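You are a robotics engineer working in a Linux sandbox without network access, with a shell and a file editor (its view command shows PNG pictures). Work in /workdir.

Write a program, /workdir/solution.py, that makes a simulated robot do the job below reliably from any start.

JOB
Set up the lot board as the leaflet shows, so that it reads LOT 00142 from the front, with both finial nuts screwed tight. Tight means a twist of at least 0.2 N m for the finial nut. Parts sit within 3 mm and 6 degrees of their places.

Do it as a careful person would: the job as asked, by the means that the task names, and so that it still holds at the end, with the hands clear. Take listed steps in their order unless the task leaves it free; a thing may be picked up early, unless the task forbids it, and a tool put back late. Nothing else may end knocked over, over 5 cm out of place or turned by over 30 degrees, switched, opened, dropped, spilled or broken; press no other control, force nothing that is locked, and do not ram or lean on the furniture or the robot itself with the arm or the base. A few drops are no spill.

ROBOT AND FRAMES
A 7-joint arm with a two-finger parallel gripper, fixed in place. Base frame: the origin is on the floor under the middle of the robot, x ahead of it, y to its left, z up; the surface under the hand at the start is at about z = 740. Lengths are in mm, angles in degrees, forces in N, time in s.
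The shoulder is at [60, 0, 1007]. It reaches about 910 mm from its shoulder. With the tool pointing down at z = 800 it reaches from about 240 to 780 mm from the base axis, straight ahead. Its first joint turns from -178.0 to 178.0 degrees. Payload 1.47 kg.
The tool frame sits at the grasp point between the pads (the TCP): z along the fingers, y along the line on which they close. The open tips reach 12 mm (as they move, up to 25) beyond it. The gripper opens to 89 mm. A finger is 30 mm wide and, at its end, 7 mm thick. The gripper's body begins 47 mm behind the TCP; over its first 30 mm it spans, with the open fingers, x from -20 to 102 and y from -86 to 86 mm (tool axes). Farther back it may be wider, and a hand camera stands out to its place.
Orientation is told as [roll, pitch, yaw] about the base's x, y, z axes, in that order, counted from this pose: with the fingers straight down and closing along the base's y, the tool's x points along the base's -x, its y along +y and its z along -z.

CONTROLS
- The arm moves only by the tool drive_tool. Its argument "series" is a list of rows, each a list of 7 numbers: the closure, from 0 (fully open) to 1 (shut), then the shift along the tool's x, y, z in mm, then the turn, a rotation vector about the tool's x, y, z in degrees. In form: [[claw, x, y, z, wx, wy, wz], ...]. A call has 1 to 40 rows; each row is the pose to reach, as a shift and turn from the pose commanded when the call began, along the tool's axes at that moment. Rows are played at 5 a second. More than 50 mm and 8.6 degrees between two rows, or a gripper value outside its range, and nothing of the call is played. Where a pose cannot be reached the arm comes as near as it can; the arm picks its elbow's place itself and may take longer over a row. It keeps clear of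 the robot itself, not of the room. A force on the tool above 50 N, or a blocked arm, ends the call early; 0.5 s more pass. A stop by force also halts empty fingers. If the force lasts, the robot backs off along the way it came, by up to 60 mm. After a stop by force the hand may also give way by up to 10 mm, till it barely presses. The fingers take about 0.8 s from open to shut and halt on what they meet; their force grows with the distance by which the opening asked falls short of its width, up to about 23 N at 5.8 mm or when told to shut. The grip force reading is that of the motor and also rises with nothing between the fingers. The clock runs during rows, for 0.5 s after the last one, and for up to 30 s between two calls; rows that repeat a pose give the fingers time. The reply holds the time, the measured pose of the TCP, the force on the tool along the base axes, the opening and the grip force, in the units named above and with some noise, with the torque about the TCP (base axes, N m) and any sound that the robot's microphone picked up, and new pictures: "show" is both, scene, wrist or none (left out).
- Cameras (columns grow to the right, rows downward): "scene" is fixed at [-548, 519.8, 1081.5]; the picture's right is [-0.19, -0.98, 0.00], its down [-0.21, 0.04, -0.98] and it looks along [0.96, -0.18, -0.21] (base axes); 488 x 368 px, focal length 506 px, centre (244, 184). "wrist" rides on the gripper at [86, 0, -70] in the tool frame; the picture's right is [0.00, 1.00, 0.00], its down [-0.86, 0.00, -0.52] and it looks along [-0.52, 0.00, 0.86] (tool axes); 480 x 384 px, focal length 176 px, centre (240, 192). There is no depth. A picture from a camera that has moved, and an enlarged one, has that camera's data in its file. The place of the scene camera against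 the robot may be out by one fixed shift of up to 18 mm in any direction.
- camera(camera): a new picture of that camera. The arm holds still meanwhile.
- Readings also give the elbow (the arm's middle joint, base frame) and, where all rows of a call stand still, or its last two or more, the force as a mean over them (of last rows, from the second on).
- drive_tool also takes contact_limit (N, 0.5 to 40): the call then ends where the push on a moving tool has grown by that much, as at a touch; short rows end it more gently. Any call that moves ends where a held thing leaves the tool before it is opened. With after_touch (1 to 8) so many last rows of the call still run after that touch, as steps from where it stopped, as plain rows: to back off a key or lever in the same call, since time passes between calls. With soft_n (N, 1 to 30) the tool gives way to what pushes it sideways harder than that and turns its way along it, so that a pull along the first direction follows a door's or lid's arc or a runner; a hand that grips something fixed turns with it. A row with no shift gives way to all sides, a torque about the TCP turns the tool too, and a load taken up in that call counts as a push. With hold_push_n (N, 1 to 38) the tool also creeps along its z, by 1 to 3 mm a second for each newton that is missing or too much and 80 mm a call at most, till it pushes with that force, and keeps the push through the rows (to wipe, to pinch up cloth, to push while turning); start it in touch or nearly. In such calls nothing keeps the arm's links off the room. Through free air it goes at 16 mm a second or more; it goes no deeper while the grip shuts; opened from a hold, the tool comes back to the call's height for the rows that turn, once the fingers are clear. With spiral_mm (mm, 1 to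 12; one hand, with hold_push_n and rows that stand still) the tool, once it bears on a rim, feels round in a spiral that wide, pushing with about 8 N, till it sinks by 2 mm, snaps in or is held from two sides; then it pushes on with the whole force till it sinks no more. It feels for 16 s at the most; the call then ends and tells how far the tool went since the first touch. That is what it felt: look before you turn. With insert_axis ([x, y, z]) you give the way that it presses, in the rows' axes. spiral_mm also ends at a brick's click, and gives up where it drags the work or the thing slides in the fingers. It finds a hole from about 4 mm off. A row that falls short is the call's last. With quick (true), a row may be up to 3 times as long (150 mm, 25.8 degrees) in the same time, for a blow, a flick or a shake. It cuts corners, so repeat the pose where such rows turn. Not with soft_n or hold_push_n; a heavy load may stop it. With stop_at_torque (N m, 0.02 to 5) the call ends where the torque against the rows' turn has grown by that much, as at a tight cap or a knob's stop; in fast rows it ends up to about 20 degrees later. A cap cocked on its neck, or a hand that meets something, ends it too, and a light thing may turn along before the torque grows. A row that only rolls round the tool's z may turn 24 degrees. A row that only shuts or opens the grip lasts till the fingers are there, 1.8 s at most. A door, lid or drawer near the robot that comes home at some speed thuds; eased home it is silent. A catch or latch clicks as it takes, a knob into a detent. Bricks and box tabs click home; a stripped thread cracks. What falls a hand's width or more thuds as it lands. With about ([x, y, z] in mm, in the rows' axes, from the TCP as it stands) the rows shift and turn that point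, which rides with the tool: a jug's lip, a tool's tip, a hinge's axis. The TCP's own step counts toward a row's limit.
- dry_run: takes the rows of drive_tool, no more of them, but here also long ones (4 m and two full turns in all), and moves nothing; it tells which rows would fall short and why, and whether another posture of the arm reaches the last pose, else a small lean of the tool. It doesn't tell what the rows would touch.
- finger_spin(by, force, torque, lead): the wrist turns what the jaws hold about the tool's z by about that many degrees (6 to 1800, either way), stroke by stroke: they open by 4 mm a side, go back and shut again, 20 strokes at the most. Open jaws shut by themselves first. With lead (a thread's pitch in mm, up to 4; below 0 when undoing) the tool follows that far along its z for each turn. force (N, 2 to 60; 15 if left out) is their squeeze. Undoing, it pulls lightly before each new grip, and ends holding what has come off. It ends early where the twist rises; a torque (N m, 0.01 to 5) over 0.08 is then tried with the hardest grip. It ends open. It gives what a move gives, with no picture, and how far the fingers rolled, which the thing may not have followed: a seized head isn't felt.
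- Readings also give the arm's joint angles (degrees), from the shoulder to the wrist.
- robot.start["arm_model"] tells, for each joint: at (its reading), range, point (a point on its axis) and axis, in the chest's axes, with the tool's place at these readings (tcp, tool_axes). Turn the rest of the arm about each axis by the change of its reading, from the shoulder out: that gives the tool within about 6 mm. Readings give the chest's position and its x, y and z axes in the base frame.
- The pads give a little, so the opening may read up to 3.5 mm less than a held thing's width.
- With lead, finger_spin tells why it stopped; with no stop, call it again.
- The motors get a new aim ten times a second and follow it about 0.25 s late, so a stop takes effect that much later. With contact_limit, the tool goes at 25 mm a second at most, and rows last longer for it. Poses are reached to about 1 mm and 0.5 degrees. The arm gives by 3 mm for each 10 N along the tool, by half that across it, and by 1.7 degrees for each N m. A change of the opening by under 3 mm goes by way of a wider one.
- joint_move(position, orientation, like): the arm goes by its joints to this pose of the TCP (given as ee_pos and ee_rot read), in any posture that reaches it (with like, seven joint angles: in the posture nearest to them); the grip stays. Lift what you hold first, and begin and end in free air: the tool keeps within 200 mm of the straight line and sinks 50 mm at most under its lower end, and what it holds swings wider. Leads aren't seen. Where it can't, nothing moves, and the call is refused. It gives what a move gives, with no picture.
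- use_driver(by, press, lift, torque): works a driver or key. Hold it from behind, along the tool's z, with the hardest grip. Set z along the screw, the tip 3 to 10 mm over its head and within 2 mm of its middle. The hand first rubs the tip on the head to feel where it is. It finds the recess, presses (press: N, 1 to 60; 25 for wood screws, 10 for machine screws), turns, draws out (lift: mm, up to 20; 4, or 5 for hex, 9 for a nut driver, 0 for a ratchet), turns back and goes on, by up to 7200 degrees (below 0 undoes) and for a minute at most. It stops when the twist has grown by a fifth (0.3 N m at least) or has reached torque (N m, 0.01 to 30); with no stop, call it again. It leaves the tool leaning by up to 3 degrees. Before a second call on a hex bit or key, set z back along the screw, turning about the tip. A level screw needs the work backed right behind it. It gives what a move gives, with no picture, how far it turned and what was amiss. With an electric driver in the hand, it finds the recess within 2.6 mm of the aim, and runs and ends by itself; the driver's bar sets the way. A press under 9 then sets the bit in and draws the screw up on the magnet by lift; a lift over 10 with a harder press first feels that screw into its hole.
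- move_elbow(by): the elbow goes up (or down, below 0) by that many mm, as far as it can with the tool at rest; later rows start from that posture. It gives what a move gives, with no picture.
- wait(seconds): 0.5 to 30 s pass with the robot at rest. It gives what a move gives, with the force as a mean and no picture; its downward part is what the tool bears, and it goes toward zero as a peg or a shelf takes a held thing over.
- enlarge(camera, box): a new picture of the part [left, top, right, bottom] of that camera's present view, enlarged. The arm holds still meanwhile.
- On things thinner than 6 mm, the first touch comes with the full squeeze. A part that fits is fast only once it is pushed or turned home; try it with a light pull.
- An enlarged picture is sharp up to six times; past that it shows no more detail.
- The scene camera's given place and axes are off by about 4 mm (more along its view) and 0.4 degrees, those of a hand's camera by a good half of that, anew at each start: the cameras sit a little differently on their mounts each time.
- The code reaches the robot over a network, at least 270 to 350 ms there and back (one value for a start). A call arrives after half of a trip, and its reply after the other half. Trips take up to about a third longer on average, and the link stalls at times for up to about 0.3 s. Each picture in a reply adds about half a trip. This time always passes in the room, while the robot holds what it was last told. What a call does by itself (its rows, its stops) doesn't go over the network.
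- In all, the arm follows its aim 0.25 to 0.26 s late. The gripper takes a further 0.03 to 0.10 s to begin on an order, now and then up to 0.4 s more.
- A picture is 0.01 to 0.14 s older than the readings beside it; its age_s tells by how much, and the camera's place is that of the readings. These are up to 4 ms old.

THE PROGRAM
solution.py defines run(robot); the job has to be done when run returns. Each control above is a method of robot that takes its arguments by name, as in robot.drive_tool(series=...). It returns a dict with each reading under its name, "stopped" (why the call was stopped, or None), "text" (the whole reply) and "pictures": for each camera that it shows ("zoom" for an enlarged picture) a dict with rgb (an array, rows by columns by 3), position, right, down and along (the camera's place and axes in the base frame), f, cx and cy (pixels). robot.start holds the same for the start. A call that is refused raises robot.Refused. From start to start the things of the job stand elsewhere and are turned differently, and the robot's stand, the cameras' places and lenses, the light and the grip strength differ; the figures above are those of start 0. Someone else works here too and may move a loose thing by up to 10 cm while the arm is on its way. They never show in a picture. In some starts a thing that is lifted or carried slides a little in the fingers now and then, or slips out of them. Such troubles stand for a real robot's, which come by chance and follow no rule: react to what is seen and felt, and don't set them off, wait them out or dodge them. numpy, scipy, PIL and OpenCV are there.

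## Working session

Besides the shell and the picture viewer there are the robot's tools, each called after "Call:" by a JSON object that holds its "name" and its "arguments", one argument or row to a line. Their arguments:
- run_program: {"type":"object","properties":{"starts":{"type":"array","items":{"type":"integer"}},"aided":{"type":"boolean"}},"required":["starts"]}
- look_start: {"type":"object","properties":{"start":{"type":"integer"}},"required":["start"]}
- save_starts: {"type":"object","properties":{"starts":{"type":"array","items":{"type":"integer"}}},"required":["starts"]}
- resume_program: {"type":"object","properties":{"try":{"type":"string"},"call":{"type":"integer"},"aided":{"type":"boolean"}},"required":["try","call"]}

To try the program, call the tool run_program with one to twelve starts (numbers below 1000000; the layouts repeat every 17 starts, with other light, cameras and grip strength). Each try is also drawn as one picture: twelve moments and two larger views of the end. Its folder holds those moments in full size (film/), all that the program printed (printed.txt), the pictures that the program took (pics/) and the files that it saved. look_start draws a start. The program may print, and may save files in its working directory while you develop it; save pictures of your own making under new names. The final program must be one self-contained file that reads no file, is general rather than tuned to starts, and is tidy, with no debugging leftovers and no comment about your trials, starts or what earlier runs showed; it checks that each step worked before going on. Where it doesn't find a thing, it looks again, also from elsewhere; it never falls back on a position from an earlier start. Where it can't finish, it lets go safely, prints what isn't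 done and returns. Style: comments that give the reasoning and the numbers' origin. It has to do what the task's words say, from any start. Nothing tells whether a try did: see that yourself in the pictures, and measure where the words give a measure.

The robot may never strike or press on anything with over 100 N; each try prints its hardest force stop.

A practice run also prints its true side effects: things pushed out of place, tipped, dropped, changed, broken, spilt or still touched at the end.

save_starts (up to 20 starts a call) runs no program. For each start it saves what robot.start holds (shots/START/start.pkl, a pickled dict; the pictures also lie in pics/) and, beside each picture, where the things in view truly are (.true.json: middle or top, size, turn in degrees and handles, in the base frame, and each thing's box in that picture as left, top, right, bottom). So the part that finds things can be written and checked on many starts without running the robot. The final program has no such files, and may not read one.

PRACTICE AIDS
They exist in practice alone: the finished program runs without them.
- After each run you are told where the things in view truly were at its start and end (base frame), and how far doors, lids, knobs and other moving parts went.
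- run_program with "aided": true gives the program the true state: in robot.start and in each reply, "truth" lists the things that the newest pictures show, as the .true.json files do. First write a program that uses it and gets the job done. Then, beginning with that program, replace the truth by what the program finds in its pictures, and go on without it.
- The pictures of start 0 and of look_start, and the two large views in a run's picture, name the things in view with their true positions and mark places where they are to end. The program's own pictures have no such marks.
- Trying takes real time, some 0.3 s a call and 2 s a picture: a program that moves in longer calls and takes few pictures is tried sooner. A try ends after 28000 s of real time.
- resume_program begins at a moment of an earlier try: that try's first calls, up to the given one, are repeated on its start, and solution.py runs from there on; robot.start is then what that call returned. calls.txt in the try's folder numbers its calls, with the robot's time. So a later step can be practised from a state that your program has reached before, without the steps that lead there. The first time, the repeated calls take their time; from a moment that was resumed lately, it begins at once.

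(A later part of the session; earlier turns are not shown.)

```bash
cd /workdir && sed -n 1,400p dev/p3_job.py
```

```text
# ---------------------------------------------------------------- the job
ABOVE = TABLE + 210       # TCP height at which the fingertips clear the finished board by 25 mm
PITCH, THREAD = 1.25, 7.3   # the M8 stud's pitch, and how far the nut screws down it
TWIST = 0.3               # N m; half as much again as the job asks
NUT_GRIP = 27.5           # TCP over the nut's underside
SIGHT_RANGE = 275.0       # camera over what it measures: 0.26 mm a pixel, with the hand clear of all
INKED = 0.35              # log brightness by which a digit's strokes are darker than its tile, at least
LOOK_LEAN = 18.0          # puts what is right under the camera well above the fingers in its picture


class Part:
    """A loose part: how it looks, how it is gripped, and where it is."""

    def __init__(self, name, material, shape, thickness, grips, T):
        self.name, self.material, self.shape = name, material, shape
        self.bounds = np.array([shape.hull.min(0) - 1, shape.hull.max(0) + 1])
        self.thickness = thickness
        self.grips = grips          # possible tool poses in the part's own frame, while it stands
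        self.T = T
        self.in_hand = None         # its pose in the tool frame, once it has been gripped
        self.lost = False           # it is no longer known to stand at T


def pinch(height, yaw, lean, thickness, x=0.0):
    """A grip whose fingertips, 30 mm wide, have their lowest corner at this height."""
    return (pose(yaw=yaw) @ hand((x, 0, height + 15 * abs(np.sin(np.radians(lean)))), 0, lean)
            @ shift(z=-tip_reach(thickness)))


def tile_part(digit, T):
    # The deepest grip ends 10 mm over the holder's rails and is the firmest; the others keep
    # the hand higher where it must. Leaning along the tile gains reach.
    grips = [pinch(TILE_H - depth, yaw, lean, TILE_T, -depth / 2 * np.sin(np.radians(lean)))
             for depth in (44, 32, 20) for lean in (0, 12, 20) for yaw in (0, 180)]
    return Part(f"tile {digit}", digit, TILE, TILE_T, grips, T)


def bar_part(T):
    # Leaning 30 degrees and 20 mm off the middle, the camera keeps one hole in view
    # while the bar is held. The pads' middle is 18 mm up, their lowest corner 2.
    grips = [pose(yaw=yaw) @ hand((-20, 0, 19), 0, 30) @ shift(z=-15) for yaw in (0, 180)]
    return Part("header bar", "dark wood", BAR, BAR_T, grips, T)


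def nut_part(T):
    # The pads take the drum, with their lowest corner 3 mm over its underside. Leaning
    # keeps the hand off the frame where a nut stands close to it.
    grips = [pinch(3, yaw, lean, NUT_D) for lean in (0, -15) for yaw in range(0, 360, 15)]
    return Part("finial nut", "brass", NUT, NUT_D, grips, T)


def missing(part):
    part.lost = True
    return part


# For a part that has fallen over: the widths by which it can be held along its axes, and the
# ways to set it down with what each costs: standing, lying face up, lying face down. A nut
# rights itself from up to 40 degrees, so it may be let go on the rim of its drum.
WIDTHS = {TILE: {0: TILE_W, 1: TILE_T, 2: TILE_H}, NUT: {0: NUT_D}}
RESTS = {TILE: [(0, np.eye(4)), (100, pose((0, -36, 3), roll=-90)), (130, pose((0, 36, 3), roll=90))],
         NUT: [(0, np.eye(4)), (10, pose((0, 0, 4.5), roll=-20)), (100, pose((0, -17, 13), roll=-90))]}


def fingertips(T, opening):
    """The outer corners of the fingertips, allowing for 5 mm of travel."""
    return apply(T, lattice([-15, 15], np.array([-1, 1]) * (opening / 2 + 12), [tip_reach(opening)]))


def over_table(T, opening):
    """Whether the hand leans no further than the arm can follow, and its body clears the table."""
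    body = hand_hull(opening)
    return T[2, 2] < -0.47 and apply(T, body[body[:, 2] < 0])[:, 2].min() > TABLE + 6


def side_grips(shape, T):
    """Grips on a part that lies anyhow, as (tool pose, width, square mm under each pad)."""
    core = apply(T, CORES[shape])
    centre = core.mean(0)
    lows = np.unique(np.maximum(TABLE + 1.2, [centre[2] - 12, core[:, 2].max() - 16]))   # fingertip heights
    for axis, width in WIDTHS[shape].items():
        if abs(T[2, axis]) > 0.4:
            continue
        for y in (T[:3, axis], -T[:3, axis]):
            square = pose(centre, np.degrees(np.arctan2(-y[0], y[1])), roll=np.degrees(np.arcsin(y[2])))
            for along, lean, low in lattice(np.arange(-18, 19, 6), np.arange(-60, 61, 15), lows):
                grip = square @ hand((along, 0, 0), 0, lean) @ shift(z=-tip_reach(width))
                sink = fingertips(grip, width)[:, 2].min() - low
                grip = shift(*-sink * square[:3, 2] / square[2, 2]) @ grip
                x, _, z = apply(inv(grip), core).T
                area = np.sum((abs(x) < 15) & (z < tip_reach(width))) / width
                if area > 15 and over_table(grip, width + 16):
                    yield grip, width, area


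def same_place(A, B):
    """Within what the job allows: 3 mm and 6 degrees."""
    return gap(A, B) < 3 and np.linalg.norm(six_of(inv(A) @ B)[3:]) < 6


def between(left, right):
    """The pose on the table midway between two points, with x from the first to the second."""
    return pose((*(left + right)[:2] / 2, TABLE), np.degrees(np.arctan2(*(right - left)[1::-1])))


class Job:
    def __init__(self, robot):
        self.robot, self.arm = robot, Arm(robot)
        self.arm.learn_camera()
        self.frame = self.leaflet = self.bar = self.table_edge = None
        self.nuts, self.holders, self.walls = [], [], []
        self.tile = self.nut = None     # the ones being set
        self.filled, self.bar_on = set(), False
        self.holders_lost = False
        self.blocked = []               # hand poses at which something was in the way

    # ------------------------------------------------------------ keeping clear
    def obstacles(self, skip=()):
        """Poses and boxes. skip holds parts, "frame" or "holders"."""
        things = [(shift(*SHOULDER, TABLE), box(70, 70, (0, 330)))]       # the robot's own column
        things += [(T, box(2000, (0, 500), 2000)) for T in self.walls]
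        if self.frame is not None and "frame" not in skip:
            things += [(self.frame, part) for part in (
                box(165, 48, (0, 14)), box(156, 19, (0, 26)), box(156, 11, (0, POST_TOP + BAR_H * self.bar_on)))]
            things += [(self.frame, box((x - 13, x + 13), 13, (0, STUD_TOP + 21 * self.bar_on)))
                       for x in (-STUD_X, STUD_X)]
        for T, places, tiles in self.holders * ("holders" not in skip):
            things.append((T, box(holder_length(places) / 2, 25, (0, HOLDER_TOP))))
            things += [(T, tile_box(x, HOLDER_FLOOR)) for _, x in tiles]
        things += [(part.T, part.bounds) for part in [self.bar, *self.nuts]
                   if part and not part.lost and part not in skip and part is not self.arm.load]
        if self.leaflet is not None:
            things.append((self.leaflet @ pose(roll=-SHEET_LEAN), box(SHEET_W / 2, (0, 90), (0, SHEET_H))))
        return things

    def clearance(self, points, skip=()):
        least = 100.0
        for T, (low, high) in self.obstacles(skip):
            local = apply(inv(T), points)
            least = min(least, np.linalg.norm(local - np.clip(local, low, high), axis=1).min())
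        return least

    def strain(self, T, opening, skip=(), wanted=30):
        """How bad a hand pose is: near to other things, or near to an end of the arm's range."""
        room = self.clearance(apply(T, hand_hull(opening)), skip)
        roll, far = abs(wrist_roll(T)), stretch(at_height(T, max(T[2, 3], ABOVE - 40)))
        return (max(0, wanted - room) ** 2 / 3 + max(0, roll - 140) ** 2 / 6 + roll / 90
                + max(0, far - 612, 270 - stretch(T)) ** 2 / 10)

    def safe_height(self, T):
        """The TCP height at which hand and load, even if it slides, clear all on the table."""
        load = self.arm.load
        if not load:
            return ABOVE
        lowest = apply(T @ load.in_hand, corners(load.bounds))[:, 2].min()
        return max(ABOVE, T[2, 3] - lowest + TABLE + STUD_TOP + 21 * self.bar_on + 35)

    def travel(self, goal):
        """Up, round, and to the goal or the safe height over it, whichever is higher."""
        arm = self.arm
        # Joints 1 and 3 creep against each other from move to move, till one is at its end.
        first, _, third = arm.reply["joint angles"][:3]
        if abs(first) > 170 or (not arm.load and max(abs(first - polar(arm.T)[1]), abs(third)) > 70):
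            note('stand up', arm.reply["joint angles"], stretch(arm.T))
            self.stand_up(476, 1080)        # there they are in line, and turn back with the hand at rest
        if arm.T[2, 3] < self.safe_height(arm.T) - 5:
            arm.free_line(at_height(arm.T, self.safe_height(arm.T)))
        goal = at_height(goal, max(goal[2, 3], self.safe_height(goal)))
        hull = hand_hull(arm.opening)
        if arm.load:
            hull = np.vstack([hull, apply(arm.load.in_hand, np.linspace(*arm.load.bounds, 20)),
                              apply(arm.load.in_hand, corners(arm.load.bounds))])
        paths = [arm.swing_path(goal, inset) for inset in (0, 50, 100, 150)]
        rooms = [np.array([self.clearance(apply(T, hull), ["frame"]) for T in path]) for path in paths]
        best = np.argmin([np.mean(np.maximum(0, 40 - room) ** 2) + k for k, room in enumerate(rooms)])
        if rooms[best].min() < 3:
            raise Trouble("there is no clear way for the hand")
        if arm.follow(paths[best]):
            raise Trouble(f"a move was stopped: {arm.reply['stopped']}")

    def look_down(self, spots, points=None, yaw=None, height=303.0, lean=LOOK_LEAN):
        """Brings the camera over one of the spots, in the easiest pose that shows the points."""
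        arm, points = self.arm, spots if points is None else points

        def cost(T):
            turn = wrist_roll(T) - wrist_roll(arm.T) if yaw is None else 6 * wrap(yaw_of(T) - yaw)
            return (self.strain(T, arm.opening, ["frame"], 55) + 40 * (1 - arm.would_show(T, points))
                    + abs(turn) / 30)

        self.travel(min((hand((*spot[:2], TABLE + height), (yaw or 0) + turn, lean) @ shift(*-CAMERA_ON_HAND)
                         for spot in spots for turn in range(0, 360, 15)), key=cost))

    # ------------------------------------------------------------ finding things
    def survey_view(self, bearing, radius=300.0, z=1170.0):
        """A picture outwards over the table. At this radius the hand stays near the robot."""
        options = [hand(from_polar(r, bearing, z), bearing + 180, 26) for r in radius - np.arange(0, 100, 20)]
        self.travel(min(options, key=lambda T: self.strain(T, FULL_OPENING, wanted=40) - polar(T)[0] / 20))
        return self.arm.look()

    def stand_up(self, radius, z):
        """Goes up to this radius and height, and into the elbow-up posture that wrist_roll assumes."""
        arm = self.arm
        bearing = polar(arm.T)[1]
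        if self.frame is not None:      # keep off the walls
            bearing = np.clip(bearing, *polar(self.frame)[1] + np.array([-15, 15]))
        place = from_polar(radius, bearing, z)
        try:
            arm.free_line(at_height(arm.T, z))
        except Trouble:         # with joint 1 at its end, the way across is the only one
            if arm.T[2, 3] < self.safe_height(arm.T) - 20:
                raise
        arm.free_line(shift(*(place - arm.T[:3, 3])) @ arm.T)
        posture = np.array([bearing, (radius - 476) / 6, 0, 105, 0, 90, 0])

        def take(like):
            return arm.ask(self.robot.joint_move, position=place.tolist(), like=like.tolist(),
                           orientation=[0, 0, wrap(bearing + 180)])
        try:
            take(posture)
        except Trouble:         # too far for one move
            take((posture + arm.reply["joint angles"]) / 2)
            take(posture)

    def sweep(self):
        """Looks round until the frame shows; returns the views by their bearing."""
        optics, first = self.arm.optics, polar(self.arm.T)[1]
        views, bearing = {}, first
        for _ in range(8):
            view = views[bearing] = self.survey_view(bearing)
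            optics.tint = table_tint(np.vstack([v.colour[::4, ::4].reshape(-1, 3) for v in views.values()]))
            self.frame = find_frame(Plan([view], from_polar(450, bearing, 0), 400), frame_shape())
            if self.frame is not None:
                return views
            # Go on at the side that shows more dark wood, but in the end try both.
            ends = min(views), max(views)
            wood = [share([views[end]], lattice([0], [0], [0]) + [
                from_polar(r, end + side * a, TABLE) for r in range(280, 700, 10) for a in range(0, 40)],
                "dark wood") for end, side in zip(ends, (-1, 1))]
            right = (wood[0] > wood[1] and ends[0] > first - 80) or ends[1] > first + 80
            bearing = ends[0] - 30 if right else ends[1] + 30
        raise GiveUp("the lot board frame isn't to be seen")

    def survey(self):
        """Finds all the things. Where one is missing, looks further round and from elsewhere."""
        self.stand_up(300, 1170)
        seen = self.sweep()
        middle = polar(self.frame)[1]
        views = [view for bearing, view in seen.items() if abs(bearing - middle) < 65]
        ring = apply(self.frame, lattice(np.arange(-200, 201, 5), [-90, -70, 70, 90], [0]))
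        colours = np.vstack([view.sample(view.project(ring[view.shows(ring)])[0][None])[0]
                             for view in views if view.shows(ring).any()])
        self.arm.optics.tint = table_tint(colours)
        for offsets, radius, z in (((-35, 0, 35), 300, 1170), ((-55, -18, 18, 55), 340, 1200)):
            wanted = [middle + d for d in offsets
                      if radius != 300 or min(abs(middle + d - b) for b in seen) > 10]
            views += [self.survey_view(b, radius, z)
                      for b in sorted(wanted, reverse=polar(self.arm.T)[1] > middle)]
            plan = Plan(views, from_polar(400, middle, 0), 560)
            frame = find_frame(Plan(views, self.frame[:2, 3], 280), frame_shape())   # one view may show only part
            self.frame = self.frame if frame is None else frame
            plan.take(self.frame, 165, 48)
            self.leaflet = find_leaflet(plan)
            if self.leaflet is not None:
                plan.take(self.leaflet, SHEET_W / 2 + 5, (5, 200))
                for view in views:
                    view.screens.append((self.leaflet @ pose(roll=-SHEET_LEAN) @ shift(z=-5),
                                         [box(SHEET_W / 2 + 12, (0, 1), (0, SHEET_H + 20))]))
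            bar, nuts, self.holders = find_bar(plan), find_nuts(plan), find_holders(plan)
            self.bar = missing(bar_part(self.frame)) if bar is None else bar_part(bar)
            self.nuts = [nut_part(T) for T in nuts] + [missing(nut_part(self.frame)) for _ in range(2 - len(nuts))]
            ends = [apply(T, lattice([-1, 1], [0], [0]) * holder_length(n) / 2) for T, n, _ in self.holders]
            self.table_edge = find_table_edge(plan)
            self.walls = find_walls(plan, self.table_edge,
                                    np.vstack([apply(self.frame, corners(box(165, 48, 0))), *ends]))
            if bar is not None and len(nuts) == len(self.holders) == 2 and self.leaflet is not None:
                break
        note('survey', len(views), 'frame', tell(self.frame), 'bar', tell(self.bar.T), 'nuts', *[tell(T) for T in nuts], 'leaflet', tell(self.leaflet))
        note('walls', *[(round(yaw_of(w), 1), round(-inv(w)[1, 3])) for w in self.walls])
        note('holders', *[(tell(T).round().tolist(), p, [(d, int(x)) for d, x in tiles]) for T, p, tiles in self.holders])
        if len(self.holders) < 2:
            raise Trouble("a tile holder isn't to be seen")

    def plan_round(self, T, turn):
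        """Fresh pictures of the place round a thing, from a side that changes with each turn."""
        bearing = polar(T)[1]
        offsets, radius, z = (((-12, 12), 320, 1170), ((-30, 0, 30), 340, 1200), ((-45, -15, 15, 45), 290, 1130))[turn]
        plan = Plan([self.survey_view(bearing + d, radius, z) for d in offsets], T[:2, 3], 330 + 100 * turn)
        if self.leaflet is not None:
            plan.take(self.leaflet, SHEET_W / 2 + 5, (5, 400))
        return plan

    def search(self, name, T, finder):
        """Looks for a thing that isn't where it was, up to three times."""
        for turn in range(3):
            found = finder(self.plan_round(T, turn))
            if found is not None:
                note('found again', name)
                return found
        raise GiveUp(f"the {name} isn't to be seen")

    def board(self):
        return frame_shape(self.filled, self.bar_on)

    def calibrate(self):
        """Sees the frame from both ends, two heights and two leans, which gives the camera's error too."""
        optics, views = self.arm.optics, []
        for turn, x, height, lean in ((0, -70, 290, 0), (0, 70, 390, 32), (180, 70, 390, 0), (180, -70, 310, 32)):
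            self.look_down(apply(self.frame, [(x, 0, 0)]), None, yaw_of(self.frame) + turn, height, lean)
            views.append(self.arm.look(apply(self.frame, corners(box(165, 48, (0, 70)))), 15))
            views.append(self.arm.look(apply(self.frame, corners(box((x - 35, x + 35), 45, (20, 72)))), 10))
        results = []
        for y in (0, -5, 5, -10, 10):
            optics.mount = np.zeros(6)
            T, support = fit(views, self.board(), self.frame @ shift(y=y), reaches=(8, 5, 4, 3, 2, 1.5, 1),
                             calibrate=True)
            note('calibrate', y, tell(T), support, optics.mount, front_brass(views, T))
            # A fit on the wrong edges has under half the support, and no brass where the strips
            # are. The task puts the camera's error at a few mm and tenths of a degree.
            if support > 0.6 and front_brass(views, T) > 0.25 and np.abs(optics.mount[3:]).max() < 0.8:
                self.frame = T
                return
        optics.mount = np.zeros(6)
        self.find_frame_again()
        raise Trouble("the frame wasn't where it had been seen")

    def find_frame_again(self):
        self.frame = self.search("frame", self.frame, lambda plan: find_frame(plan, self.board()))

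    def check_frame(self, area, slack=0.0):
        """Measures the frame from where the hand is; tells whether it is still about there.

        A pose that is known better than this look can tell is kept, up to a slack in mm.
        """
        views = [self.arm.look(apply(self.frame, corners(part)), 8) for part in (box(165, 48, (0, 90)), area)]
        T, support = fit(views, self.board(), self.frame, reaches=(3, 2, 1.5, 1))
        if support < 0.65:
            T, support = fit_near(views, self.board(), self.frame, ON_TABLE, (6, 4, 2, 1.5, 1), (-6, 0, 6), (-6, 0, 6))
        note('  frame', tell(T), support, six_of(inv(self.frame) @ T)[[0, 1, 5]])
        if support > 0.5 and gap(T, self.frame) + 2.5 * abs(wrap(yaw_of(T) - yaw_of(self.frame))) > slack:
            self.frame = T
        return support > 0.5

    def sight(self, centre_of, T, yaw):
        """A stud's or a hole's place, seen from straight above, where its height does no harm.

        Things that must meet are seen from the same distance and with the hand turned as it will be
        for gripping or placing, so the camera's errors cancel. None if the thing doesn't show.
        """
        self.look_down([T[:3, 3]], None, yaw, T[2, 3] - TABLE + SIGHT_RANGE)
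        found = centre_of(self.arm.look([T[:3, 3]], 15), T)
        note('  sight', centre_of.__name__, None if found is None else apply(inv(T), found)[:2])
        return found

    def sight_stud(self, x, yaw):
        for _ in range(2):
            stud = self.sight(stud_centre, self.frame @ shift(x, 0, STUD_TOP), yaw)
            if stud is not None:
                return stud
            if not self.check_frame(box((x - 50, x + 50), 50, (0, POST_TOP))):
                self.find_frame_again()
        raise Trouble("a stud can't be made out")

    # ------------------------------------------------------------ picking and placing
    def was_blocked(self, goal):
        misses = [six_of(inv(T) @ goal) for T in self.blocked]
        return any(np.linalg.norm(miss[:3]) < 15 and np.linalg.norm(miss[3:]) < 35 for miss in misses)

    def choose_grip(self, part, place=None):
        opening, height = part.thickness + 16, part.T[2, 3] - TABLE
        grips, skip = part.grips, [part]
        if part.shape is TILE and height > SLOT_FLOOR - 3:
            skip.append("frame")
            grips = [grip for grip in grips if fingertips(grip, TILE_T)[:, 2].min() + height > SLOT_MOUTH]
        elif part.shape is TILE and height > 3:
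            skip.append("holders")

        def cost(grip):
            total = self.strain(part.T @ grip, opening, skip) + 100 * self.was_blocked(part.T @ grip)
            if place is not None:
                total += self.strain(place @ grip, opening, [part, "frame"])
            return total + 60 * (1 + grip[2, 2]) + 2 * grip[2, 3]       # upright and deep, if it can be
        grip = min(grips, key=cost)
        note('  grip', part.name, grip[2, 3], grip[2, 2], cost(grip) - 2 * grip[2, 3], self.clearance(apply(part.T @ grip, hand_hull(opening)), skip), 'roll', wrist_roll(part.T @ grip), None if place is None else wrist_roll(place @ grip))
        return grip

    def views_of(self, part):
        views = [self.arm.look(apply(part.T, corners(part.bounds)), 15)]
        if part.shape is BAR:
            holes = apply(part.T, lattice([-STUD_X, STUD_X], [0], [BAR_H]))
            views += [self.arm.look([hole], 26) for hole in holes[views[0].shows(holes)]]
        if part.shape is TILE:
            views[0].screens += [(T, holder_shape(places, [x for _, x in tiles]).boxes)
                                 for T, places, tiles in self.holders] + [(self.frame, self.board().boxes)]
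        return views

    def lose(self, part, why):
        part.lost = True
        raise Trouble(f"the {part.name} {why}")
```

```bash
cd /workdir && sed -n 400,720p dev/p3_job.py
```

```text
    def stands_near(self, part):
        """Fits the part, from a place that is good to some 10 mm, in pictures from above."""
        views = self.views_of(part)
        T, support = fit_near(views, part.shape, part.T, ON_TABLE if part.shape is BAR else UPRIGHT,
                              (5, 3, 2, 1), (0, -7, 7), (0, -5, 5))
        top = {TILE: lattice(np.arange(-17, 18, 2), [-1, 1], [TILE_H]),
               BAR: lattice(np.arange(-130, 131, 4), [-8, 8], [BAR_H]),
               NUT: lattice([-6, 0, 6], [-6, 0, 6], [25])}[part.shape]
        colour = share(views, apply(T, top), part.material)
        note('  measure', part.name, tell(T), support, colour, six_of(inv(part.T) @ T)[[0, 1, 5]], 'true', true_off(self.arm, T, part))
        if support < 0.55 or colour < 0.3:
            return False
        part.T = T
        return True

    def pick(self, part, grip):
        """Measures a standing part and takes it."""
        arm, yaw = self.arm, yaw_of(part.T @ grip)
        if part.shape is BAR:
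            holes = [self.sight(hole_centre, part.T @ shift(x, 0, BAR_H), yaw) for x in (-STUD_X, STUD_X)]
            if any(hole is None for hole in holes) or abs(np.linalg.norm(holes[0] - holes[1]) - 2 * STUD_X) > 3:
                self.lose(part, "isn't where it was")
            note('  holes', np.linalg.norm(holes[0] - holes[1]), six_of(inv(part.T) @ between(*holes))[[0, 1, 5]], 'true', true_off(arm, between(*holes), part))
            part.T = between(*holes)
        else:
            self.look_down([part.T[:3, 3]], apply(part.T, corners(part.bounds)), yaw)
            if not self.stands_near(part):
                self.lose(part, "isn't where it was")
        self.approach(part, part.T @ grip, part.thickness)
        # A last look with the fingertips just over the part, in case it has been moved.
        T, support = fit(self.views_of(part), part.shape, part.T, UPRIGHT, (3, 2, 1))
        note('  last look', support, six_of(inv(part.T) @ T)[:2])
        if support < 0.45 or gap(T, part.T) > 2.5:
            self.lose(part, "has moved")
        self.grasp(part, part.T @ grip, part.thickness)

    def approach(self, part, goal, width):
        """Brings the fingers, open by 8 mm on each side, to 40 mm over a grip."""
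        self.arm.open_to(width + 16)
        self.travel(goal)
        if self.arm.line(raised(goal, 40), 10, contact_limit=5):
            self.blocked.append(goal)
            self.lose(part, "has something in the way over it")

    def grasp(self, part, goal, width):
        arm = self.arm
        arm.settle(raised(goal, 38), within=1.0)
        if arm.line(goal, 5, contact_limit=4) and arm.T[2, 3] > goal[2, 3] + 2:
            self.blocked.append(goal)
            self.lose(part, "was in the fingers' way")
        arm.settle(goal)
        arm.open_to(0)
        note('  gripped', arm.opening, six_of(inv(goal) @ arm.T), arm.reply['wrist_force'])
        if abs(arm.opening - width + 1) > 3:
            arm.open_to(width + 16)
            self.lose(part, "wasn't between the fingers")
        # The pads centre and square the part across themselves; the rest stays as it stood.
        off = six_of(inv(arm.T) @ goal) * [1, 0, 1, 0, 1, 0]
        part.in_hand, arm.load, arm.held_at = nudge(off) @ inv(goal) @ part.T, part, arm.opening
        arm.free_line(raised(arm.T, 30), 6)

    def measure_held(self):
        """Finds how far the part has slid down in the fingers."""
        arm, part = self.arm, self.arm.load
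        T = arm.T @ part.in_hand
        if part.shape is BAR:
            views = [arm.picture((120, 0, 360, 192)), arm.picture((200, 0, 280, 64))]
        else:
            views = [arm.look(apply(T, corners(part.bounds) - [0, 0, 6]), 12)]
        for view in views:
            view.screens.pop()
        slid, support = fit(views, part.shape, T, SLIDING, (3, 2, 1))
        far, far_support = fit_near(views, part.shape, T, SLIDING, (3, 2, 1), zs=(-4, -8, -12, -16))
        note('  held', part.name, six_of(inv(T) @ slid)[2], support, 'far', six_of(inv(T) @ far)[2], far_support, arm.opening, 'true', true_off(arm, T, part))
        if far_support > support + 0.15:        # print and shadows have edges too
            slid, support = far, far_support
        if support > 0.5 and slid[2, 3] < T[2, 3] - 3:      # less is within this look's error
            part.in_hand = inv(arm.T) @ slid

    def carry(self, spot, area, slack=0.0):
        """Carries the load over its spot on the frame, measuring frame and load on the way."""
        arm = self.arm
        # The bar would hide the frame, so it first stops a little short of it.
        near = np.sign(apply(inv(self.frame), (*SHOULDER, 0))[1])
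        aside = shift(y=45 * near if arm.load.shape is BAR else 0)
        self.travel(self.frame @ aside @ spot @ inv(arm.load.in_hand))
        if not self.check_frame(area, slack):
            self.find_frame_again()
            raise Trouble("the frame wasn't where it had been seen")
        if arm.load.shape is not TILE:
            self.measure_held()
        note('  true', true_off(arm, arm.T @ arm.load.in_hand, arm.load))
        self.travel(self.frame @ spot @ inv(arm.load.in_hand))

    def height_over(self, place):
        return (self.arm.T @ self.arm.load.in_hand)[2, 3] - place[2, 3]

    def lower(self, place, top, keys, to=-6.0):
        """Lowers the load onto its place, which it first meets at the height top.

        keys are the points of the load that must be in line. Returns the height left.
        """
        arm = self.arm
        goal = place @ inv(arm.load.in_hand)
        touched = arm.line(raised(goal, top + 14), 10, contact_limit=5)     # if so, it hangs lower
        above = at_height(goal, arm.T[2, 3] + 6) if touched else raised(goal, top + 12)
        arm.settle(above, apply(arm.load.in_hand, keys), 0.4)
        note('  aim', touched, (apply(arm.T @ arm.load.in_hand, keys) - apply(place, keys))[:, :2])
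        arm.ease(raised(goal, to))
        note('  lowered', self.height_over(place), (apply(arm.T @ arm.load.in_hand, keys) - apply(place, keys))[:, :2], arm.reply['wrist_force'], arm.reply['ft_torque'])
        return self.height_over(place)

    def release(self, opening):
        self.arm.load = None
        self.arm.open_to(opening)
        self.arm.free_line(raised(self.arm.T, 40), 10)

    def put_back(self):
        """Sets the load down where it was picked up."""
        part = self.arm.load
        self.travel(part.T @ inv(part.in_hand))
        self.lower(part.T, HOLDER_TOP, [(0, 0, 0)])
        self.release(self.arm.held_at + 16)

    def press_home(self, top):
        """Presses lightly on a part's top with the shut fingers; returns how far it stands too high."""
        arm = self.arm
        touch = hand(top[:3, 3] + [0, 0, tip_reach(0)], yaw_of(arm.T))
        if np.linalg.norm((touch - arm.T)[:2, 3]) > 40:
            touch = min((touch @ pose(yaw=turn) for turn in range(0, 360, 30)),
                        key=lambda T: self.strain(T, 0, ["frame"]))
            self.travel(touch)
        arm.open_to(0)
        if not arm.line(raised(touch, 12), 10, contact_limit=5):
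            arm.line(raised(touch, -6), 2, contact_limit=5)
        height = apply(arm.T, (0, 0, tip_reach(0)))[2] - top[2, 3]
        note('  pressed', height, arm.reply['wrist_force'])
        arm.free_line(raised(arm.T, 20))
        return height

    # ------------------------------------------------------------ fallen and moved parts
    def screened(self, view, part):
        """The view without the things that hide the part or could be taken for it."""
        view.screens += [(T, [low_high]) for T, low_high in self.obstacles([part]) if low_high[1, 2] > 27]
        return view

    def hunt(self, part):
        """Looks for a tile or a nut from above: where it was last, then all over the table."""
        middle, tried = polar(self.frame)[1], []
        grid = [from_polar(r, middle + turn, TABLE) for r in (380, 600) for turn in (-45, -15, 15, 45)]
        area = TILE_W * TILE_H if part.shape is TILE else NUT_D * NUT_H
        for spot in [part.T[:3, 3], *sorted(grid, key=lambda spot: np.linalg.norm(spot - part.T[:3, 3]))]:
            with suppress(Trouble):
                self.look_down(np.linspace(spot, from_polar(420, middle, TABLE), 8)[:4], [spot], height=400)
                view = self.screened(self.arm.look(), part)
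                patches = [patch for patch in find_patches(view, part.material, view.eye(), 300, 2)
                           if 0.1 < 4 * len(patch) / area < 2 and self.on_table(patch.mean(0))]
                note('  patches', *[np.r_[patch.mean(0)[:2], 4 * len(patch)].round() for patch in patches])
                for near in [patch.mean(0) for patch in patches[:3]]:
                    if sum(np.linalg.norm(near - other) < 30 for other in tried) < 2:
                        tried.append(near)
                        if self.examine(part, near):
                            return
        raise Trouble(f"the {part.name} isn't to be seen")

    def on_table(self, point):
        return apply(inv(self.table_edge), point)[1] > 0 and all(apply(inv(T), point)[1] < 40 for T in self.walls)

    def examine(self, part, near):
        """Sees a point from three sides; tells whether the part lies there, and finds how."""
        radius, bearing = polar(shift(*near))
        views, easiest = [], bearing + 180 * (radius > 480)
        for side in (-100, 0, 100):
            self.look_down([near + pose(yaw=easiest + side + turn)[:3, 0] * 110 for turn in (0, -25, 25)], [near])
            views.append(self.screened(self.arm.look([near], 85), part))
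        T = fit_loose(views, part.shape, part.material, near)
        if T is None:
            return False
        note('  examine', part.name, apply(T, part.bounds.mean(0)), T[2, :3], 'true', true_off(self.arm, T, part))
        if part.shape is NUT:       # it is round, so its x may as well be level
            T = T @ pose(yaw=np.degrees(np.arctan2(T[2, 0], -T[2, 1])))
        part.T = rested(T, part.shape)
        return True

    def read_face(self, tile):
        """Turns the tile's pose to match its digit. Face down, which end is its top stays a guess."""
        readings = []
        for T in sorted((tile.T, tile.T @ ABOUT_TURN), key=lambda T: polar(T @ shift(y=-100))[0]):
            if T[2, 1] > 0.4:       # this face is underneath, so it has the digit unless the other has
                readings.append((INKED, T))
            elif all(ink <= INKED for ink, _ in readings):
                points = apply(T, corners(tile.bounds))
                self.look_down(apply(T, lattice([0, -40, 40], [-140, -100], [TILE_H / 2])), points)
                view = self.arm.look(points, 8)
                seen = inv(T) @ fit([view], TILE, T, (0, 2), (2, 1))[0]
                readings += [(stroke_ink(view, T @ seen @ turn, tile.material), T @ turn)
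                             for turn in (np.eye(4), END_OVER_END)]
        note('  face', np.array([ink for ink, _ in readings]))
        tile.T = max(readings, key=lambda reading: reading[0])[1]

    def free_spots(self):
        """A few places on the table that have bare table round them."""
        self.look_down([from_polar(400, polar(self.frame)[1], TABLE)], height=420)
        view = self.arm.look()
        plan = Plan([view], view.eye(), 330)
        bare = np.pad(cv2.medianBlur(np.uint8(plan.maps(0, "table")[0] > 0.3), 3), 1)
        room = CELL * cv2.distanceTransform(bare, cv2.DIST_L2, 5)[1:-1, 1:-1].ravel()
        # A tile that topples reaches 72 mm; the arm is most at ease some 480 mm out.
        score = np.minimum(room, 75) - abs(np.linalg.norm(plan.cells[:, :2] - SHOULDER, axis=1) - 480) / 8
        spots = []
        for _ in range(8):
            spots.append(plan.cells[score.argmax()])
            note('  spot', spots[-1], room[score.argmax()])
            score[np.linalg.norm(plan.cells - spots[-1], axis=1) < 40] = -np.inf
        return spots

    def leaning_strain(self, T, width, part, wanted):
        """A leaning wrist also twists the arm if it comes near the shoulder or far round."""
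        return (self.strain(T, width + 16, [part], wanted) + 100 * self.was_blocked(T)
                + (max(0, 380 - stretch(T)) ** 2 / 60 + (wrist_roll(T) / 40) ** 2) * np.hypot(*T[:2, 2]))

    def plan_tip(self, part):
        """The grip, its width, and the pose at which to let go."""
        plans = []
        for T in [part.T @ pose(yaw=turn) for turn in range(0, 360, 15 if part.shape is NUT else 360)]:
            for goal, width, area in side_grips(part.shape, T):
                if self.clearance(apply(goal, hand_hull(width + 16)), [part]) < 1:
                    continue
                strain = self.leaning_strain(goal, width, part, 15) + 300 / area + 100 * abs(goal[2, 1])
                for cost, rest in RESTS[part.shape]:
                    end = shift(z=TABLE) @ rest @ inv(T) @ goal
                    drop = max(0, TABLE + 1 - fingertips(end, width)[:, 2].min())
                    if drop < 1 and over_table(raised(end, drop), width + 16):
                        plans.append((strain + cost + 10 * (goal[2, 2] + end[2, 2]),
                                      goal, width, rest[1, 2], raised(end, drop)))
        if not plans:
            raise GiveUp(f"the {part.name} has fallen where it can't be gripped")
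        cost, goal, width, lying, end = min(plans, key=lambda plan: plan[0])
        # A part that is laid down needs room for the grip that will stand it up.
        poses = [end] + [hand((0, 0, TABLE + 35), -90 * lying, -30)] * round(abs(lying))
        place = min((pose((*spot[:2], 0), yaw) for spot in self.free_spots() for yaw in range(0, 360, 15)),
                    key=lambda place: sum(self.leaning_strain(place @ T, width, part, 30) for T in poses))
        note('  tip', cost, width, 'leans', np.degrees(np.arccos(-0.9999 * np.array([goal[2, 2], end[2, 2]]))), 'lying', lying, 'roll', wrist_roll(goal), wrist_roll(place @ end), 'end', tell(place @ end), stretch(place @ end), np.array([self.leaning_strain(place @ T, width, part, 30) for T in poses]))
        return goal, width, place @ end

    def tip(self, part):
        """Takes a fallen part by its sides and sets it down on a free spot.

        Where the hand has room to lean, it leans over by a right angle, which stands the part
        up. Otherwise it lays the part flat, for a better grip next time.
        """
        arm = self.arm
        goal, width, end = self.plan_tip(part)
        try:
            self.approach(part, goal, width)
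        except Trouble:
            self.blocked.append(goal)
            raise
        self.grasp(part, goal, width)
        note('  joints', arm.reply['joint angles'], 'true', true_off(arm, arm.T @ part.in_hand, part))
        self.travel(end)
        if not arm.line(raised(end, 8), 10, contact_limit=4):
            arm.settle(raised(end, 6))
            arm.line(raised(end, -3), 1, contact_limit=2.5)
        note('  joints', arm.reply['joint angles'], six_of(inv(end) @ arm.T), arm.opening)
        part.T = arm.T @ part.in_hand
        self.release(width + 16)

    def stands_at(self, part, T):
        self.look_down([T[:3, 3]])
        was, part.T = part.T, T
        if not self.stands_near(part):
            part.T = was
        return part.T is not was

    def recover(self, part, seats):
        """Finds a tile or a nut that has fallen or been moved, and leaves it standing.

        seats are poses into which it may have fallen.
        """
        for _ in range(6):
            self.arm.open_to(FULL_OPENING)
            seated = any(self.stands_at(part, T) for T in seats if np.linalg.norm((T - part.T)[:2, 3]) < 40)
            if not seated:
                self.hunt(part)
            if part.shape is TILE:
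                self.read_face(part)
            hull = hand_hull(part.thickness + 16)
            room = max(self.clearance(apply(part.T @ grip, hull), [part]) for grip in part.grips)
            if part.T[2, 2] > 0.999 and (seated or room > 2):
                part.lost = False
                return
            self.tip(part)
        raise Trouble(f"the {part.name} won't stand")

    # ------------------------------------------------------------ tiles
    def find_tile(self, digit):
        """Looks at the holders from the side until one shows the digit's tile and its face."""
        if self.holders_lost:
            self.find_holders_again()
        order = sorted(range(len(self.holders)), key=lambda k: digit not in dict(self.holders[k][2]))
        for k in order:
            T, places, tiles = self.holders[k]
            near = np.sign(apply(inv(T), (*SHOULDER, 0))[1])
            for side in (130 * near, 90 * near, -90 * near):
                self.look_down(apply(T, lattice([-40, 0, 40], [side], [0])),
                               apply(T, lattice(np.linspace(-0.5, 0.5, 9) * holder_length(places), [0], [0, 78])))
                view = self.arm.look(apply(T, corners(box(holder_length(places) / 2, 25, (0, 78)))), 12)
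                T, support, tiles = fit_holder([view], T, places, [x for _, x in tiles])
                note(' holder', tell(T), support, [(d, int(x)) for d, x in tiles])
                if support < 0.4:
                    self.holders_lost = True
                    raise Trouble("a tile holder isn't where it was")
                self.holders[k] = T, places, tiles
                if digit not in dict(tiles):
                    break
                x = dict(tiles)[digit]
                facing = tile_facing(view, T @ shift(x, 0, HOLDER_FLOOR))
                if facing is not None:
                    tiles.remove((digit, x))
```

```bash
cd /workdir && sed -n 720,1000p dev/p3_job.py
```

```text
                    tiles.remove((digit, x))
                    return tile_part(digit, facing)
        return None

    def find_holders_again(self):
        for k, (T, places, _) in enumerate(self.holders):
            def finder(plan):
                plan.take(self.frame, 165, 48)
                return next((h for h in find_holders(plan) if h[1] == places), None)
            self.holders[k] = self.search("tile holder", T, finder)
        self.holders_lost = False

    def seat(self, slot):
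        return self.frame @ shift(slot_x(slot), 0, SLOT_FLOOR)

    def fetch_tile(self, slot):
        """Takes the slot's tile from its holder or from where it has got to, unless it is in the slot."""
        digit = NUMBER[slot]
        self.arm.open_to(FULL_OPENING)
        if self.tile and self.tile.lost and self.tile.in_hand is None:      # gone before it was gripped
            self.tile, self.holders_lost = None, True
        if self.tile is None:
            self.tile = self.find_tile(digit)
        if self.tile is None:
            self.holders_lost = True
            self.tile = self.find_tile(digit) or missing(tile_part(digit, self.frame))
        tile = self.tile
        if tile.lost:
            grooves = [T @ shift(x, 0, HOLDER_FLOOR) for T, places, _ in self.holders
                       for x in apply(inv(T), tile.T[:3, 3])[:1] if abs(x) < holder_length(places) / 2]
            self.recover(tile, [self.seat(k) for k in range(5) if k not in self.filled] + grooves)
        if not same_place(tile.T, self.seat(slot)):
            self.pick(tile, self.choose_grip(tile, self.seat(slot)))

    def insert_tile(self, slot):
        arm, x, depth = self.arm, slot_x(slot), SLOT_MOUTH - SLOT_FLOOR
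        self.carry(shift(x, 0, SLOT_FLOOR), box((x - 60, x + 60), 48, (15, 72)))
        # The fingertips stop 4 mm over the mouth, and the slot guides the tile the rest of the way.
        tips = fingertips(inv(arm.load.in_hand), TILE_T)[:, 2].min()
        # The mouth leaves 2.5 mm each way; along the slot the tile's place in the pads is least sure.
        for along in (0, 2, -2, 4, -4):
            place = self.seat(slot) @ shift(along)
            if self.lower(place, depth, [(-20, 0, 0), (20, 0, 0)], depth + 4 - tips) < depth - 10:
                self.tile.T = self.seat(slot)
                return self.release(TILE_T + 12)
            arm.free_line(raised(arm.T, 15), 10)
        self.put_back()         # it may have turned in the pads
        self.lose(self.tile, "doesn't go into its slot")

    def set_tile(self, slot):
        if not self.arm.load:
            self.fetch_tile(slot)
        if self.arm.load:
            self.insert_tile(slot)
        height = self.press_home(self.seat(slot) @ shift(z=TILE_H))
        if height < -2:
            self.lose(self.tile, "isn't in its slot")
        if height > 2:
            self.tile.T = raised(self.seat(slot), max(height, 4))
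            raise Trouble(f"the {self.tile.name} sticks in its slot")
        self.filled.add(slot)
        self.tile = None

    def read_board(self):
        """Reads the number from the front, and sets a tile again if it doesn't show its digit."""
        points = apply(self.frame, corners(box(125, 3, (SLOT_FLOOR, POST_TOP))))
        self.look_down(apply(self.frame, lattice([0, -40, 40], [-130, -100], [0])), points)
        view = self.arm.look(points, 8)
        for slot, digit in enumerate(NUMBER):
            ink = max(stroke_ink(view, self.seat(slot) @ shift(*play), digit)
                      for play in lattice([-3, -1.5, 0, 1.5, 3], [0], [-6, -3, 0, 3]))      # seen steeply
            note('  reads', digit, ink)
            if ink < INKED:
                self.filled.discard(slot)
                self.tile = missing(tile_part(digit, self.seat(slot)))
                self.tile.in_hand = np.eye(4)
                self.persist(self.set_tile, slot)

    # ------------------------------------------------------------ header bar
    def plan_without_board(self, plan):
        plan.take(self.frame, 165, 48)
        for T, places, _ in self.holders:
            plan.take(T, holder_length(places) / 2, 25)
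        return plan

    def fetch_bar(self, spot):
        self.arm.open_to(FULL_OPENING)
        if self.bar.lost:
            self.bar = bar_part(self.search("header bar", self.bar.T, lambda plan: find_bar(self.plan_without_board(plan))))
        bar = self.bar
        for side in sorted((-120, 120), key=lambda y: abs(polar(bar.T @ shift(y=y))[0] - 400)):
            self.look_down(apply(bar.T, [(0, side, 0)]), apply(bar.T, lattice(np.arange(-160, 161, 40), [0], [14])))
            if not self.stands_near(bar):
                self.lose(bar, "isn't where it was")
            facing = bar_facing(self.arm.look(apply(bar.T, corners(box(78, 11, (0, 28)))), 5), bar.T)
            if facing is not None:
                break
        else:
            raise Trouble("the header bar's LOT plate doesn't show")
        bar.T = facing
        grip = self.choose_grip(bar, self.frame @ spot)
        studs = [self.sight_stud(x, yaw_of(self.frame @ grip)) for x in (-STUD_X, STUD_X)]
        note('  studs', np.linalg.norm(studs[0] - studs[1]), six_of(inv(self.frame) @ between(*studs))[[0, 1, 5]])
        self.frame = between(*studs)
        self.pick(bar, grip)

    def start_bar(self, spot):
        """Brings both holes 6 mm over the studs; tells whether that worked.

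        An end that rests on its stud gives a torque of 0.3 N m at that depth. Any deeper, it
        would tilt the bar in the pads till the other end jams.
        """
        arm, top = self.arm, STUD_TOP - POST_TOP
        studs = lattice([-STUD_X, STUD_X], [0], [0])
        held_up = np.ones(2)
        for along, across in ((0, 0), (0, 2), (0, -2), (2, 0), (-2, 0)):    # the chamfers catch 1.5 mm
            aim = between(*apply(self.frame, studs + lattice([along], across * held_up, [0])))
            height = self.lower(aim @ spot, top, studs, top - 6)
            tilting = arm.reply["ft_torque"] @ self.frame[:3, 1]
            note('  borne', tilting)
            if height < top - 4 and abs(tilting) < 0.15:
                return True
            if abs(tilting) > 0.15 and (along, across) == (0, 0):
                held_up = np.array([tilting > 0, tilting < 0])
            arm.free_line(raised(arm.T, 14), 10)
        return False

    def mount_bar(self, spot):
        arm = self.arm
        self.carry(spot, box(70, 48, (15, 72)), 8.0)
        if not self.start_bar(spot):
            self.put_back()         # it may have tilted in the pads, which the table puts right
            raise Trouble("the header bar doesn't go over the studs")
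        arm.ease(raised(arm.T, -6 - self.height_over(self.frame @ spot)))
        note('  lowered', self.height_over(self.frame @ spot))
        self.release(BAR_T + 16)
        self.bar.T = self.frame @ spot

    def set_bar(self):
        spot = shift(z=POST_TOP)
        if self.bar.lost and gap(at_height(self.bar.T, TABLE), self.frame) < 15:    # it may be on the studs
            self.bar.lost = not self.stands_at(self.bar, self.frame @ spot)
        if not self.arm.load and (self.bar.lost or not same_place(self.bar.T, self.frame @ spot)):
            self.fetch_bar(spot)
        if self.arm.load:
            self.mount_bar(spot)
        top = self.frame @ spot @ shift(z=BAR_H)
        height = self.press_home(top)
        if height > 2:          # pressing on each end frees a bar that sticks askew
            height = [self.press_home(top @ shift(x)) for x in (-115, 115, 0)][-1]
        if height < -2:
            self.lose(self.bar, "isn't on the studs")
        if height > 2:
            raise Trouble("the header bar sticks on the studs")
        self.bar, self.bar_on = None, True

    # ------------------------------------------------------------ nuts
    def fetch_nut(self, x, spot):
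        """Takes a nut, unless it has fallen onto its stud."""
        nut, seat = self.nut, self.frame @ spot @ shift(z=THREAD)
        self.arm.open_to(FULL_OPENING)
        if nut.lost:
            self.recover(nut, [seat])
        if gap(nut.T, seat) < 3:
            return
        stud = self.sight_stud(x, yaw_of(self.frame @ spot))
        self.frame = shift(*stud - apply(self.frame, (x, 0, STUD_TOP))) @ self.frame
        grip = self.choose_grip(nut)
        turn = pose(yaw=yaw_of(grip))
        nut.T = nut.T @ turn
        self.pick(nut, inv(turn) @ grip)

    def start_nut(self, x, spot):
        """Sets the nut over the stud's tip, where its thread begins."""
        arm, nut, top = self.arm, self.nut, STUD_TOP - POST_TOP - BAR_H
        self.carry(spot, box((x - 50, x + 50), 50, (0, POST_TOP)), 6.0)
        if arm.opening < arm.held_at - 2:
            self.put_back()
            self.lose(nut, "has slid till it hangs by its ball")
        place = self.frame @ spot
        # On the stud's chamfer the nut stands 2 mm under the stud's top, on the thread 5.7 mm.
        if self.lower(place, top, [(0, 0, 0)]) > top - 4:
            self.measure_held()     # it may only have slid again
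        if self.height_over(place) > top - 4:
            arm.drive([arm.T] * 3, hold_push_n=8, spiral_mm=3, insert_axis=(-arm.T[2, :3]).tolist())
            note('  spiral', self.height_over(place), arm.reply['wrist_force'], arm.reply['stopped'])
            if self.height_over(place) > top - 4:
                arm.free_line(raised(arm.T, 15), 5)
                self.put_back()
                self.lose(nut, "doesn't go over its stud")
            arm.drive([arm.T] * 6, soft_n=1)        # sheds the side load that the search leaves
            note('  eased', self.height_over(place), arm.reply['wrist_force'])
        # Where the nut now is, the stud is.
        self.frame = shift(*(arm.T @ nut.in_hand - place)[:2, 3]) @ self.frame
        nut.T, arm.load = self.frame @ spot @ shift(z=THREAD), None
        arm.open_to(NUT_D + 8)

    def spin_nut(self, seat, height, by):
        """Turns the nut that stands so high over its seat; tells whether the twist rose to TWIST."""
        arm, turns = self.arm, by / 360
        # The hand follows the thread down, but must never get so low that the
        # fingertips rub on the bar, since that would feel like a tight nut.
        arm.free_line(hand(seat[:3, 3] + [0, 0, NUT_GRIP + max(height, turns * PITCH)], yaw_of(arm.T)), 5)
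        reply = arm.ask(self.robot.finger_spin, by=by, force=15, torque=TWIST, lead=PITCH if by > 0 else -PITCH)
        arm.claw = 1 - arm.opening / FULL_OPENING
        note('  spin', [l for l in reply['text'].split('\n') if not re.match('time_s|ee_|wrist_f|grip|finger_f|elbow|chest|joint', l)], tell(arm.T), arm.opening, reply['time_s'])
        return "torque asked for" in reply["text"]

    def tighten_nut(self, seat):
        arm, height = self.arm, THREAD
        if gap(arm.T, seat) > 50:
            arm.open_to(NUT_D + 8)
            self.travel(min((hand(seat[:3, 3], yaw_of(seat) + turn) for turn in range(0, 360, 30)),
                            key=lambda T: self.strain(raised(T, NUT_GRIP), NUT_D, ["frame", self.nut])))
        for _ in range(3):
            # Three times two turns take up the thread; the rest is for finding its start.
            tight = any(self.spin_nut(seat, height - 2 * k * PITCH, 720) for k in range(6))
            self.release(NUT_D + 16)
            height = self.press_home(seat @ shift(z=NUT_H))
            if tight and abs(height) < 2:
                return
            if height < -2:
                self.lose(self.nut, "has come off its stud")
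            arm.open_to(NUT_D + 8)
            if tight:       # stiff while still high: it has started askew, so back it off
                self.spin_nut(seat, height, -360)
        raise GiveUp("a finial nut doesn't screw down")

    def set_nut(self, x):
        # The nut is round, so the hand may arrive at any yaw: along the bar, camera inwards.
        spot = pose((x, 0, POST_TOP + BAR_H), 180 * (x < 0))
        self.nut = self.nut or min(self.nuts, key=lambda nut: gap(nut.T, self.frame @ spot) + 1000 * nut.lost)
        if not self.arm.load:
            self.fetch_nut(x, spot)
        if self.arm.load:
            self.start_nut(x, spot)
        self.tighten_nut(self.frame @ spot)
        self.nuts.remove(self.nut)
        self.nut = None

    # ------------------------------------------------------------ the whole
    def persist(self, step, *args):
        """Does a step, with more tries after a trouble."""
        for _ in range(8):
            try:
                if self.arm.load and self.arm.load.lost:        # still held by its sides
                    self.put_back()
                return step(*args)
            except Trouble as why:
                print(f"Trying again: {why}.")
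                note('TROUBLE', why, tell(self.arm.T), self.arm.reply['time_s'])
        raise GiveUp("the step has failed eight times")

    def stand_clear(self):
        """Sets down what the hand holds, and takes it away from the things."""
        arm = self.arm
        if arm.load:
            with suppress(Trouble):
                self.put_back()
        with suppress(Trouble):
            if arm.load:        # no way back, so onto whatever is below
                arm.line(at_height(arm.T, TABLE), 10, contact_limit=4)
                self.release(arm.held_at + 16)
            self.survey_view(polar(arm.T if self.frame is None else self.frame)[1])


def run(robot):
    job = Job(robot)
    steps = [("finding the things", job.survey), ("measuring the frame", job.calibrate),
             *[(f"tile {digit} in slot {slot + 1}", job.set_tile, slot) for slot, digit in enumerate(NUMBER)],
             ("reading the number", job.read_board), ("the header bar", job.set_bar),
             ("the left finial nut", job.set_nut, -STUD_X), ("the right finial nut", job.set_nut, STUD_X)]
    try:
        while steps:
            job.persist(*steps[0][1:])
            steps.pop(0)
        print(f"Done: the board reads LOT {NUMBER}, and both finial nuts are tight.")
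    except GiveUp as why:
        print(f"Stopped: {why}. Not done: {', '.join(step[0] for step in steps)}.")
    job.stand_clear()
```

```bash
cd /workdir && ls runs | tail -5 && ls runs/033* | head -30; cat dev/rep.py; grep -rn -B8 -A22 'SHORT' runs/033*/*82*/log.txt 2>/dev/null | cut -c1-400 | head -80
```

```text
033_start85
033_start86
033_start87
033_start88
033_start89
runs/033_start78:
calls.txt
dump.pkl
film
film.png
log.txt
pics
printed.txt
solution.py

runs/033_start79:
calls.txt
dump.pkl
film
film.png
log.txt
pics
printed.txt
solution.py

runs/033_start80:
calls.txt
dump.pkl
film
film.png
log.txt
pics
printed.txt
solution.py

import sys,glob,re,os
run=sys.argv[1]; pat=sys.argv[2] if len(sys.argv)>2 else '.'
for d in sorted(glob.glob(f'/workdir/runs/{run}*')):
    print('==',d.split('/')[-1])
    L=(open(d+'/log.txt').read().split('\n') if os.path.exists(d+'/log.txt') else [])+open(d+'/printed.txt').read().split('\n')
    for l in L:
        if re.search(pat,l): print(l.replace(', ',',').replace('.0,',',').replace('.0]',']')[:200])
```

```bash
cd /workdir && grep -n -B8 -A32 'SHORT' runs/033_start82/log.txt | cut -c1-400; cat runs/033_start82/printed.txt
```

```text
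62-  reads 1 0.97
63-  reads 4 1.13
64-  reads 2 0.97
65-  measure header bar [346.96, 321.66, 740.0, 128.27] 0.78 0.93 [-1.78, 1.36, -0.37] true [0.24, -0.24, 0.0, 0.73]
66-paler -0.01 False
67-  grip header bar 31.99 -0.87 9.97 34.73 roll 98.35 -75.27
68-  sight stud_centre [-0.39, -1.24]
69-stand up [175.7, -47.1, -90.8, 84.5, -34.2, 80.7, -47.2] 553.08
70:SHORT time_s: 402.7
71-ee_pos: [357.6, 495.4, 1064.6]
72-ee_rot: [0.7, 18.3, -52.8]
73-wrist_force: [0.0, -0.5, 0.9]
74-ft_torque: [-0.05, -0.03, 0.0]
75-gripper_width: 88.9
76-finger_force: 0.0
77-joint angles: [175.2, -44.0, -92.9, 84.6, -30.8, 79.1, -48.8]
78-elbow: [270.5, 36.9, 1217.4]
79-out of reach, approached as far as the arm can: row 1 (row 1: joint 1 at its end (1 is at the shoulder); short by 14.0 mm and 0.0 degrees)
80-joints allow a turn about the tool's z of: [220.0, -130.0]
81-chest position: [0.0, -0.0, 1007.1]
82-chest axes: [[1.0, 0.0, 0.0], [0.0, 1.0, 0.0], [0.0, 0.0, 1.0]] [355.6, 496.3, 1080.0, -52.49] 563.67
83-  sight stud_centre [-0.19, 0.28]
84-  studs 284.2 [-0.29, -0.48, 0.31]
85-  sight hole_centre [0.4, -1.0]
86-  sight hole_centre [0.7, 0.9]
87-  holes 284.31 [0.55, -0.05, 0.38] true [-0.31, -0.19, 0.0, 0.35]
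88-  last look 0.82 [-0.55, -0.29]
89-  gripped 22.0 [-0.23, -0.25, 0.2, 0.07, -0.1, -0.3] [0.4, 0.3, -0.2]
90-  frame [405.83, 433.56, 740.0, -52.25] 0.83 [-0.58, -0.79, -0.38]
91-  held header bar 2.16 0.8 far -3.68 0.34 22.0 true [-1.31, -0.1, -0.28, -0.1]
92-  true [-1.31, -0.1, -0.28, -0.1]
93-  aim False [[0.39, -0.28], [0.84, 0.08]]
94-  lowered 34.2 [[0.16, -1.04], [0.23, -0.99]] [0.8, -0.1, -1.3] [0.0, -0.01, 0.02]
95-  borne -0.01
96-  lowered 0.3
97-  pressed -0.2 [0.1, -0.5, 0.9]
98-  sight stud_centre [0.67, 0.27]
99-  grip finial nut 27.5 -1.0 0.94 31.46 roll -84.35 None
100-  measure finial nut [146.29, 522.01, 740.0, -15.0] 1.0 0.89 [0.43, -1.04, -0.0] true [1.65, 0.43, 0.0, 126.0]
101-  last look 0.0 [0.0, -0.0]
102-TROUBLE the finial nut has moved [146.6, 520.8, 807.8, -14.7] 520.5
Trying again: the finial nut has moved.
Done: the board reads LOT 00142, and both finial nuts are tight.
```

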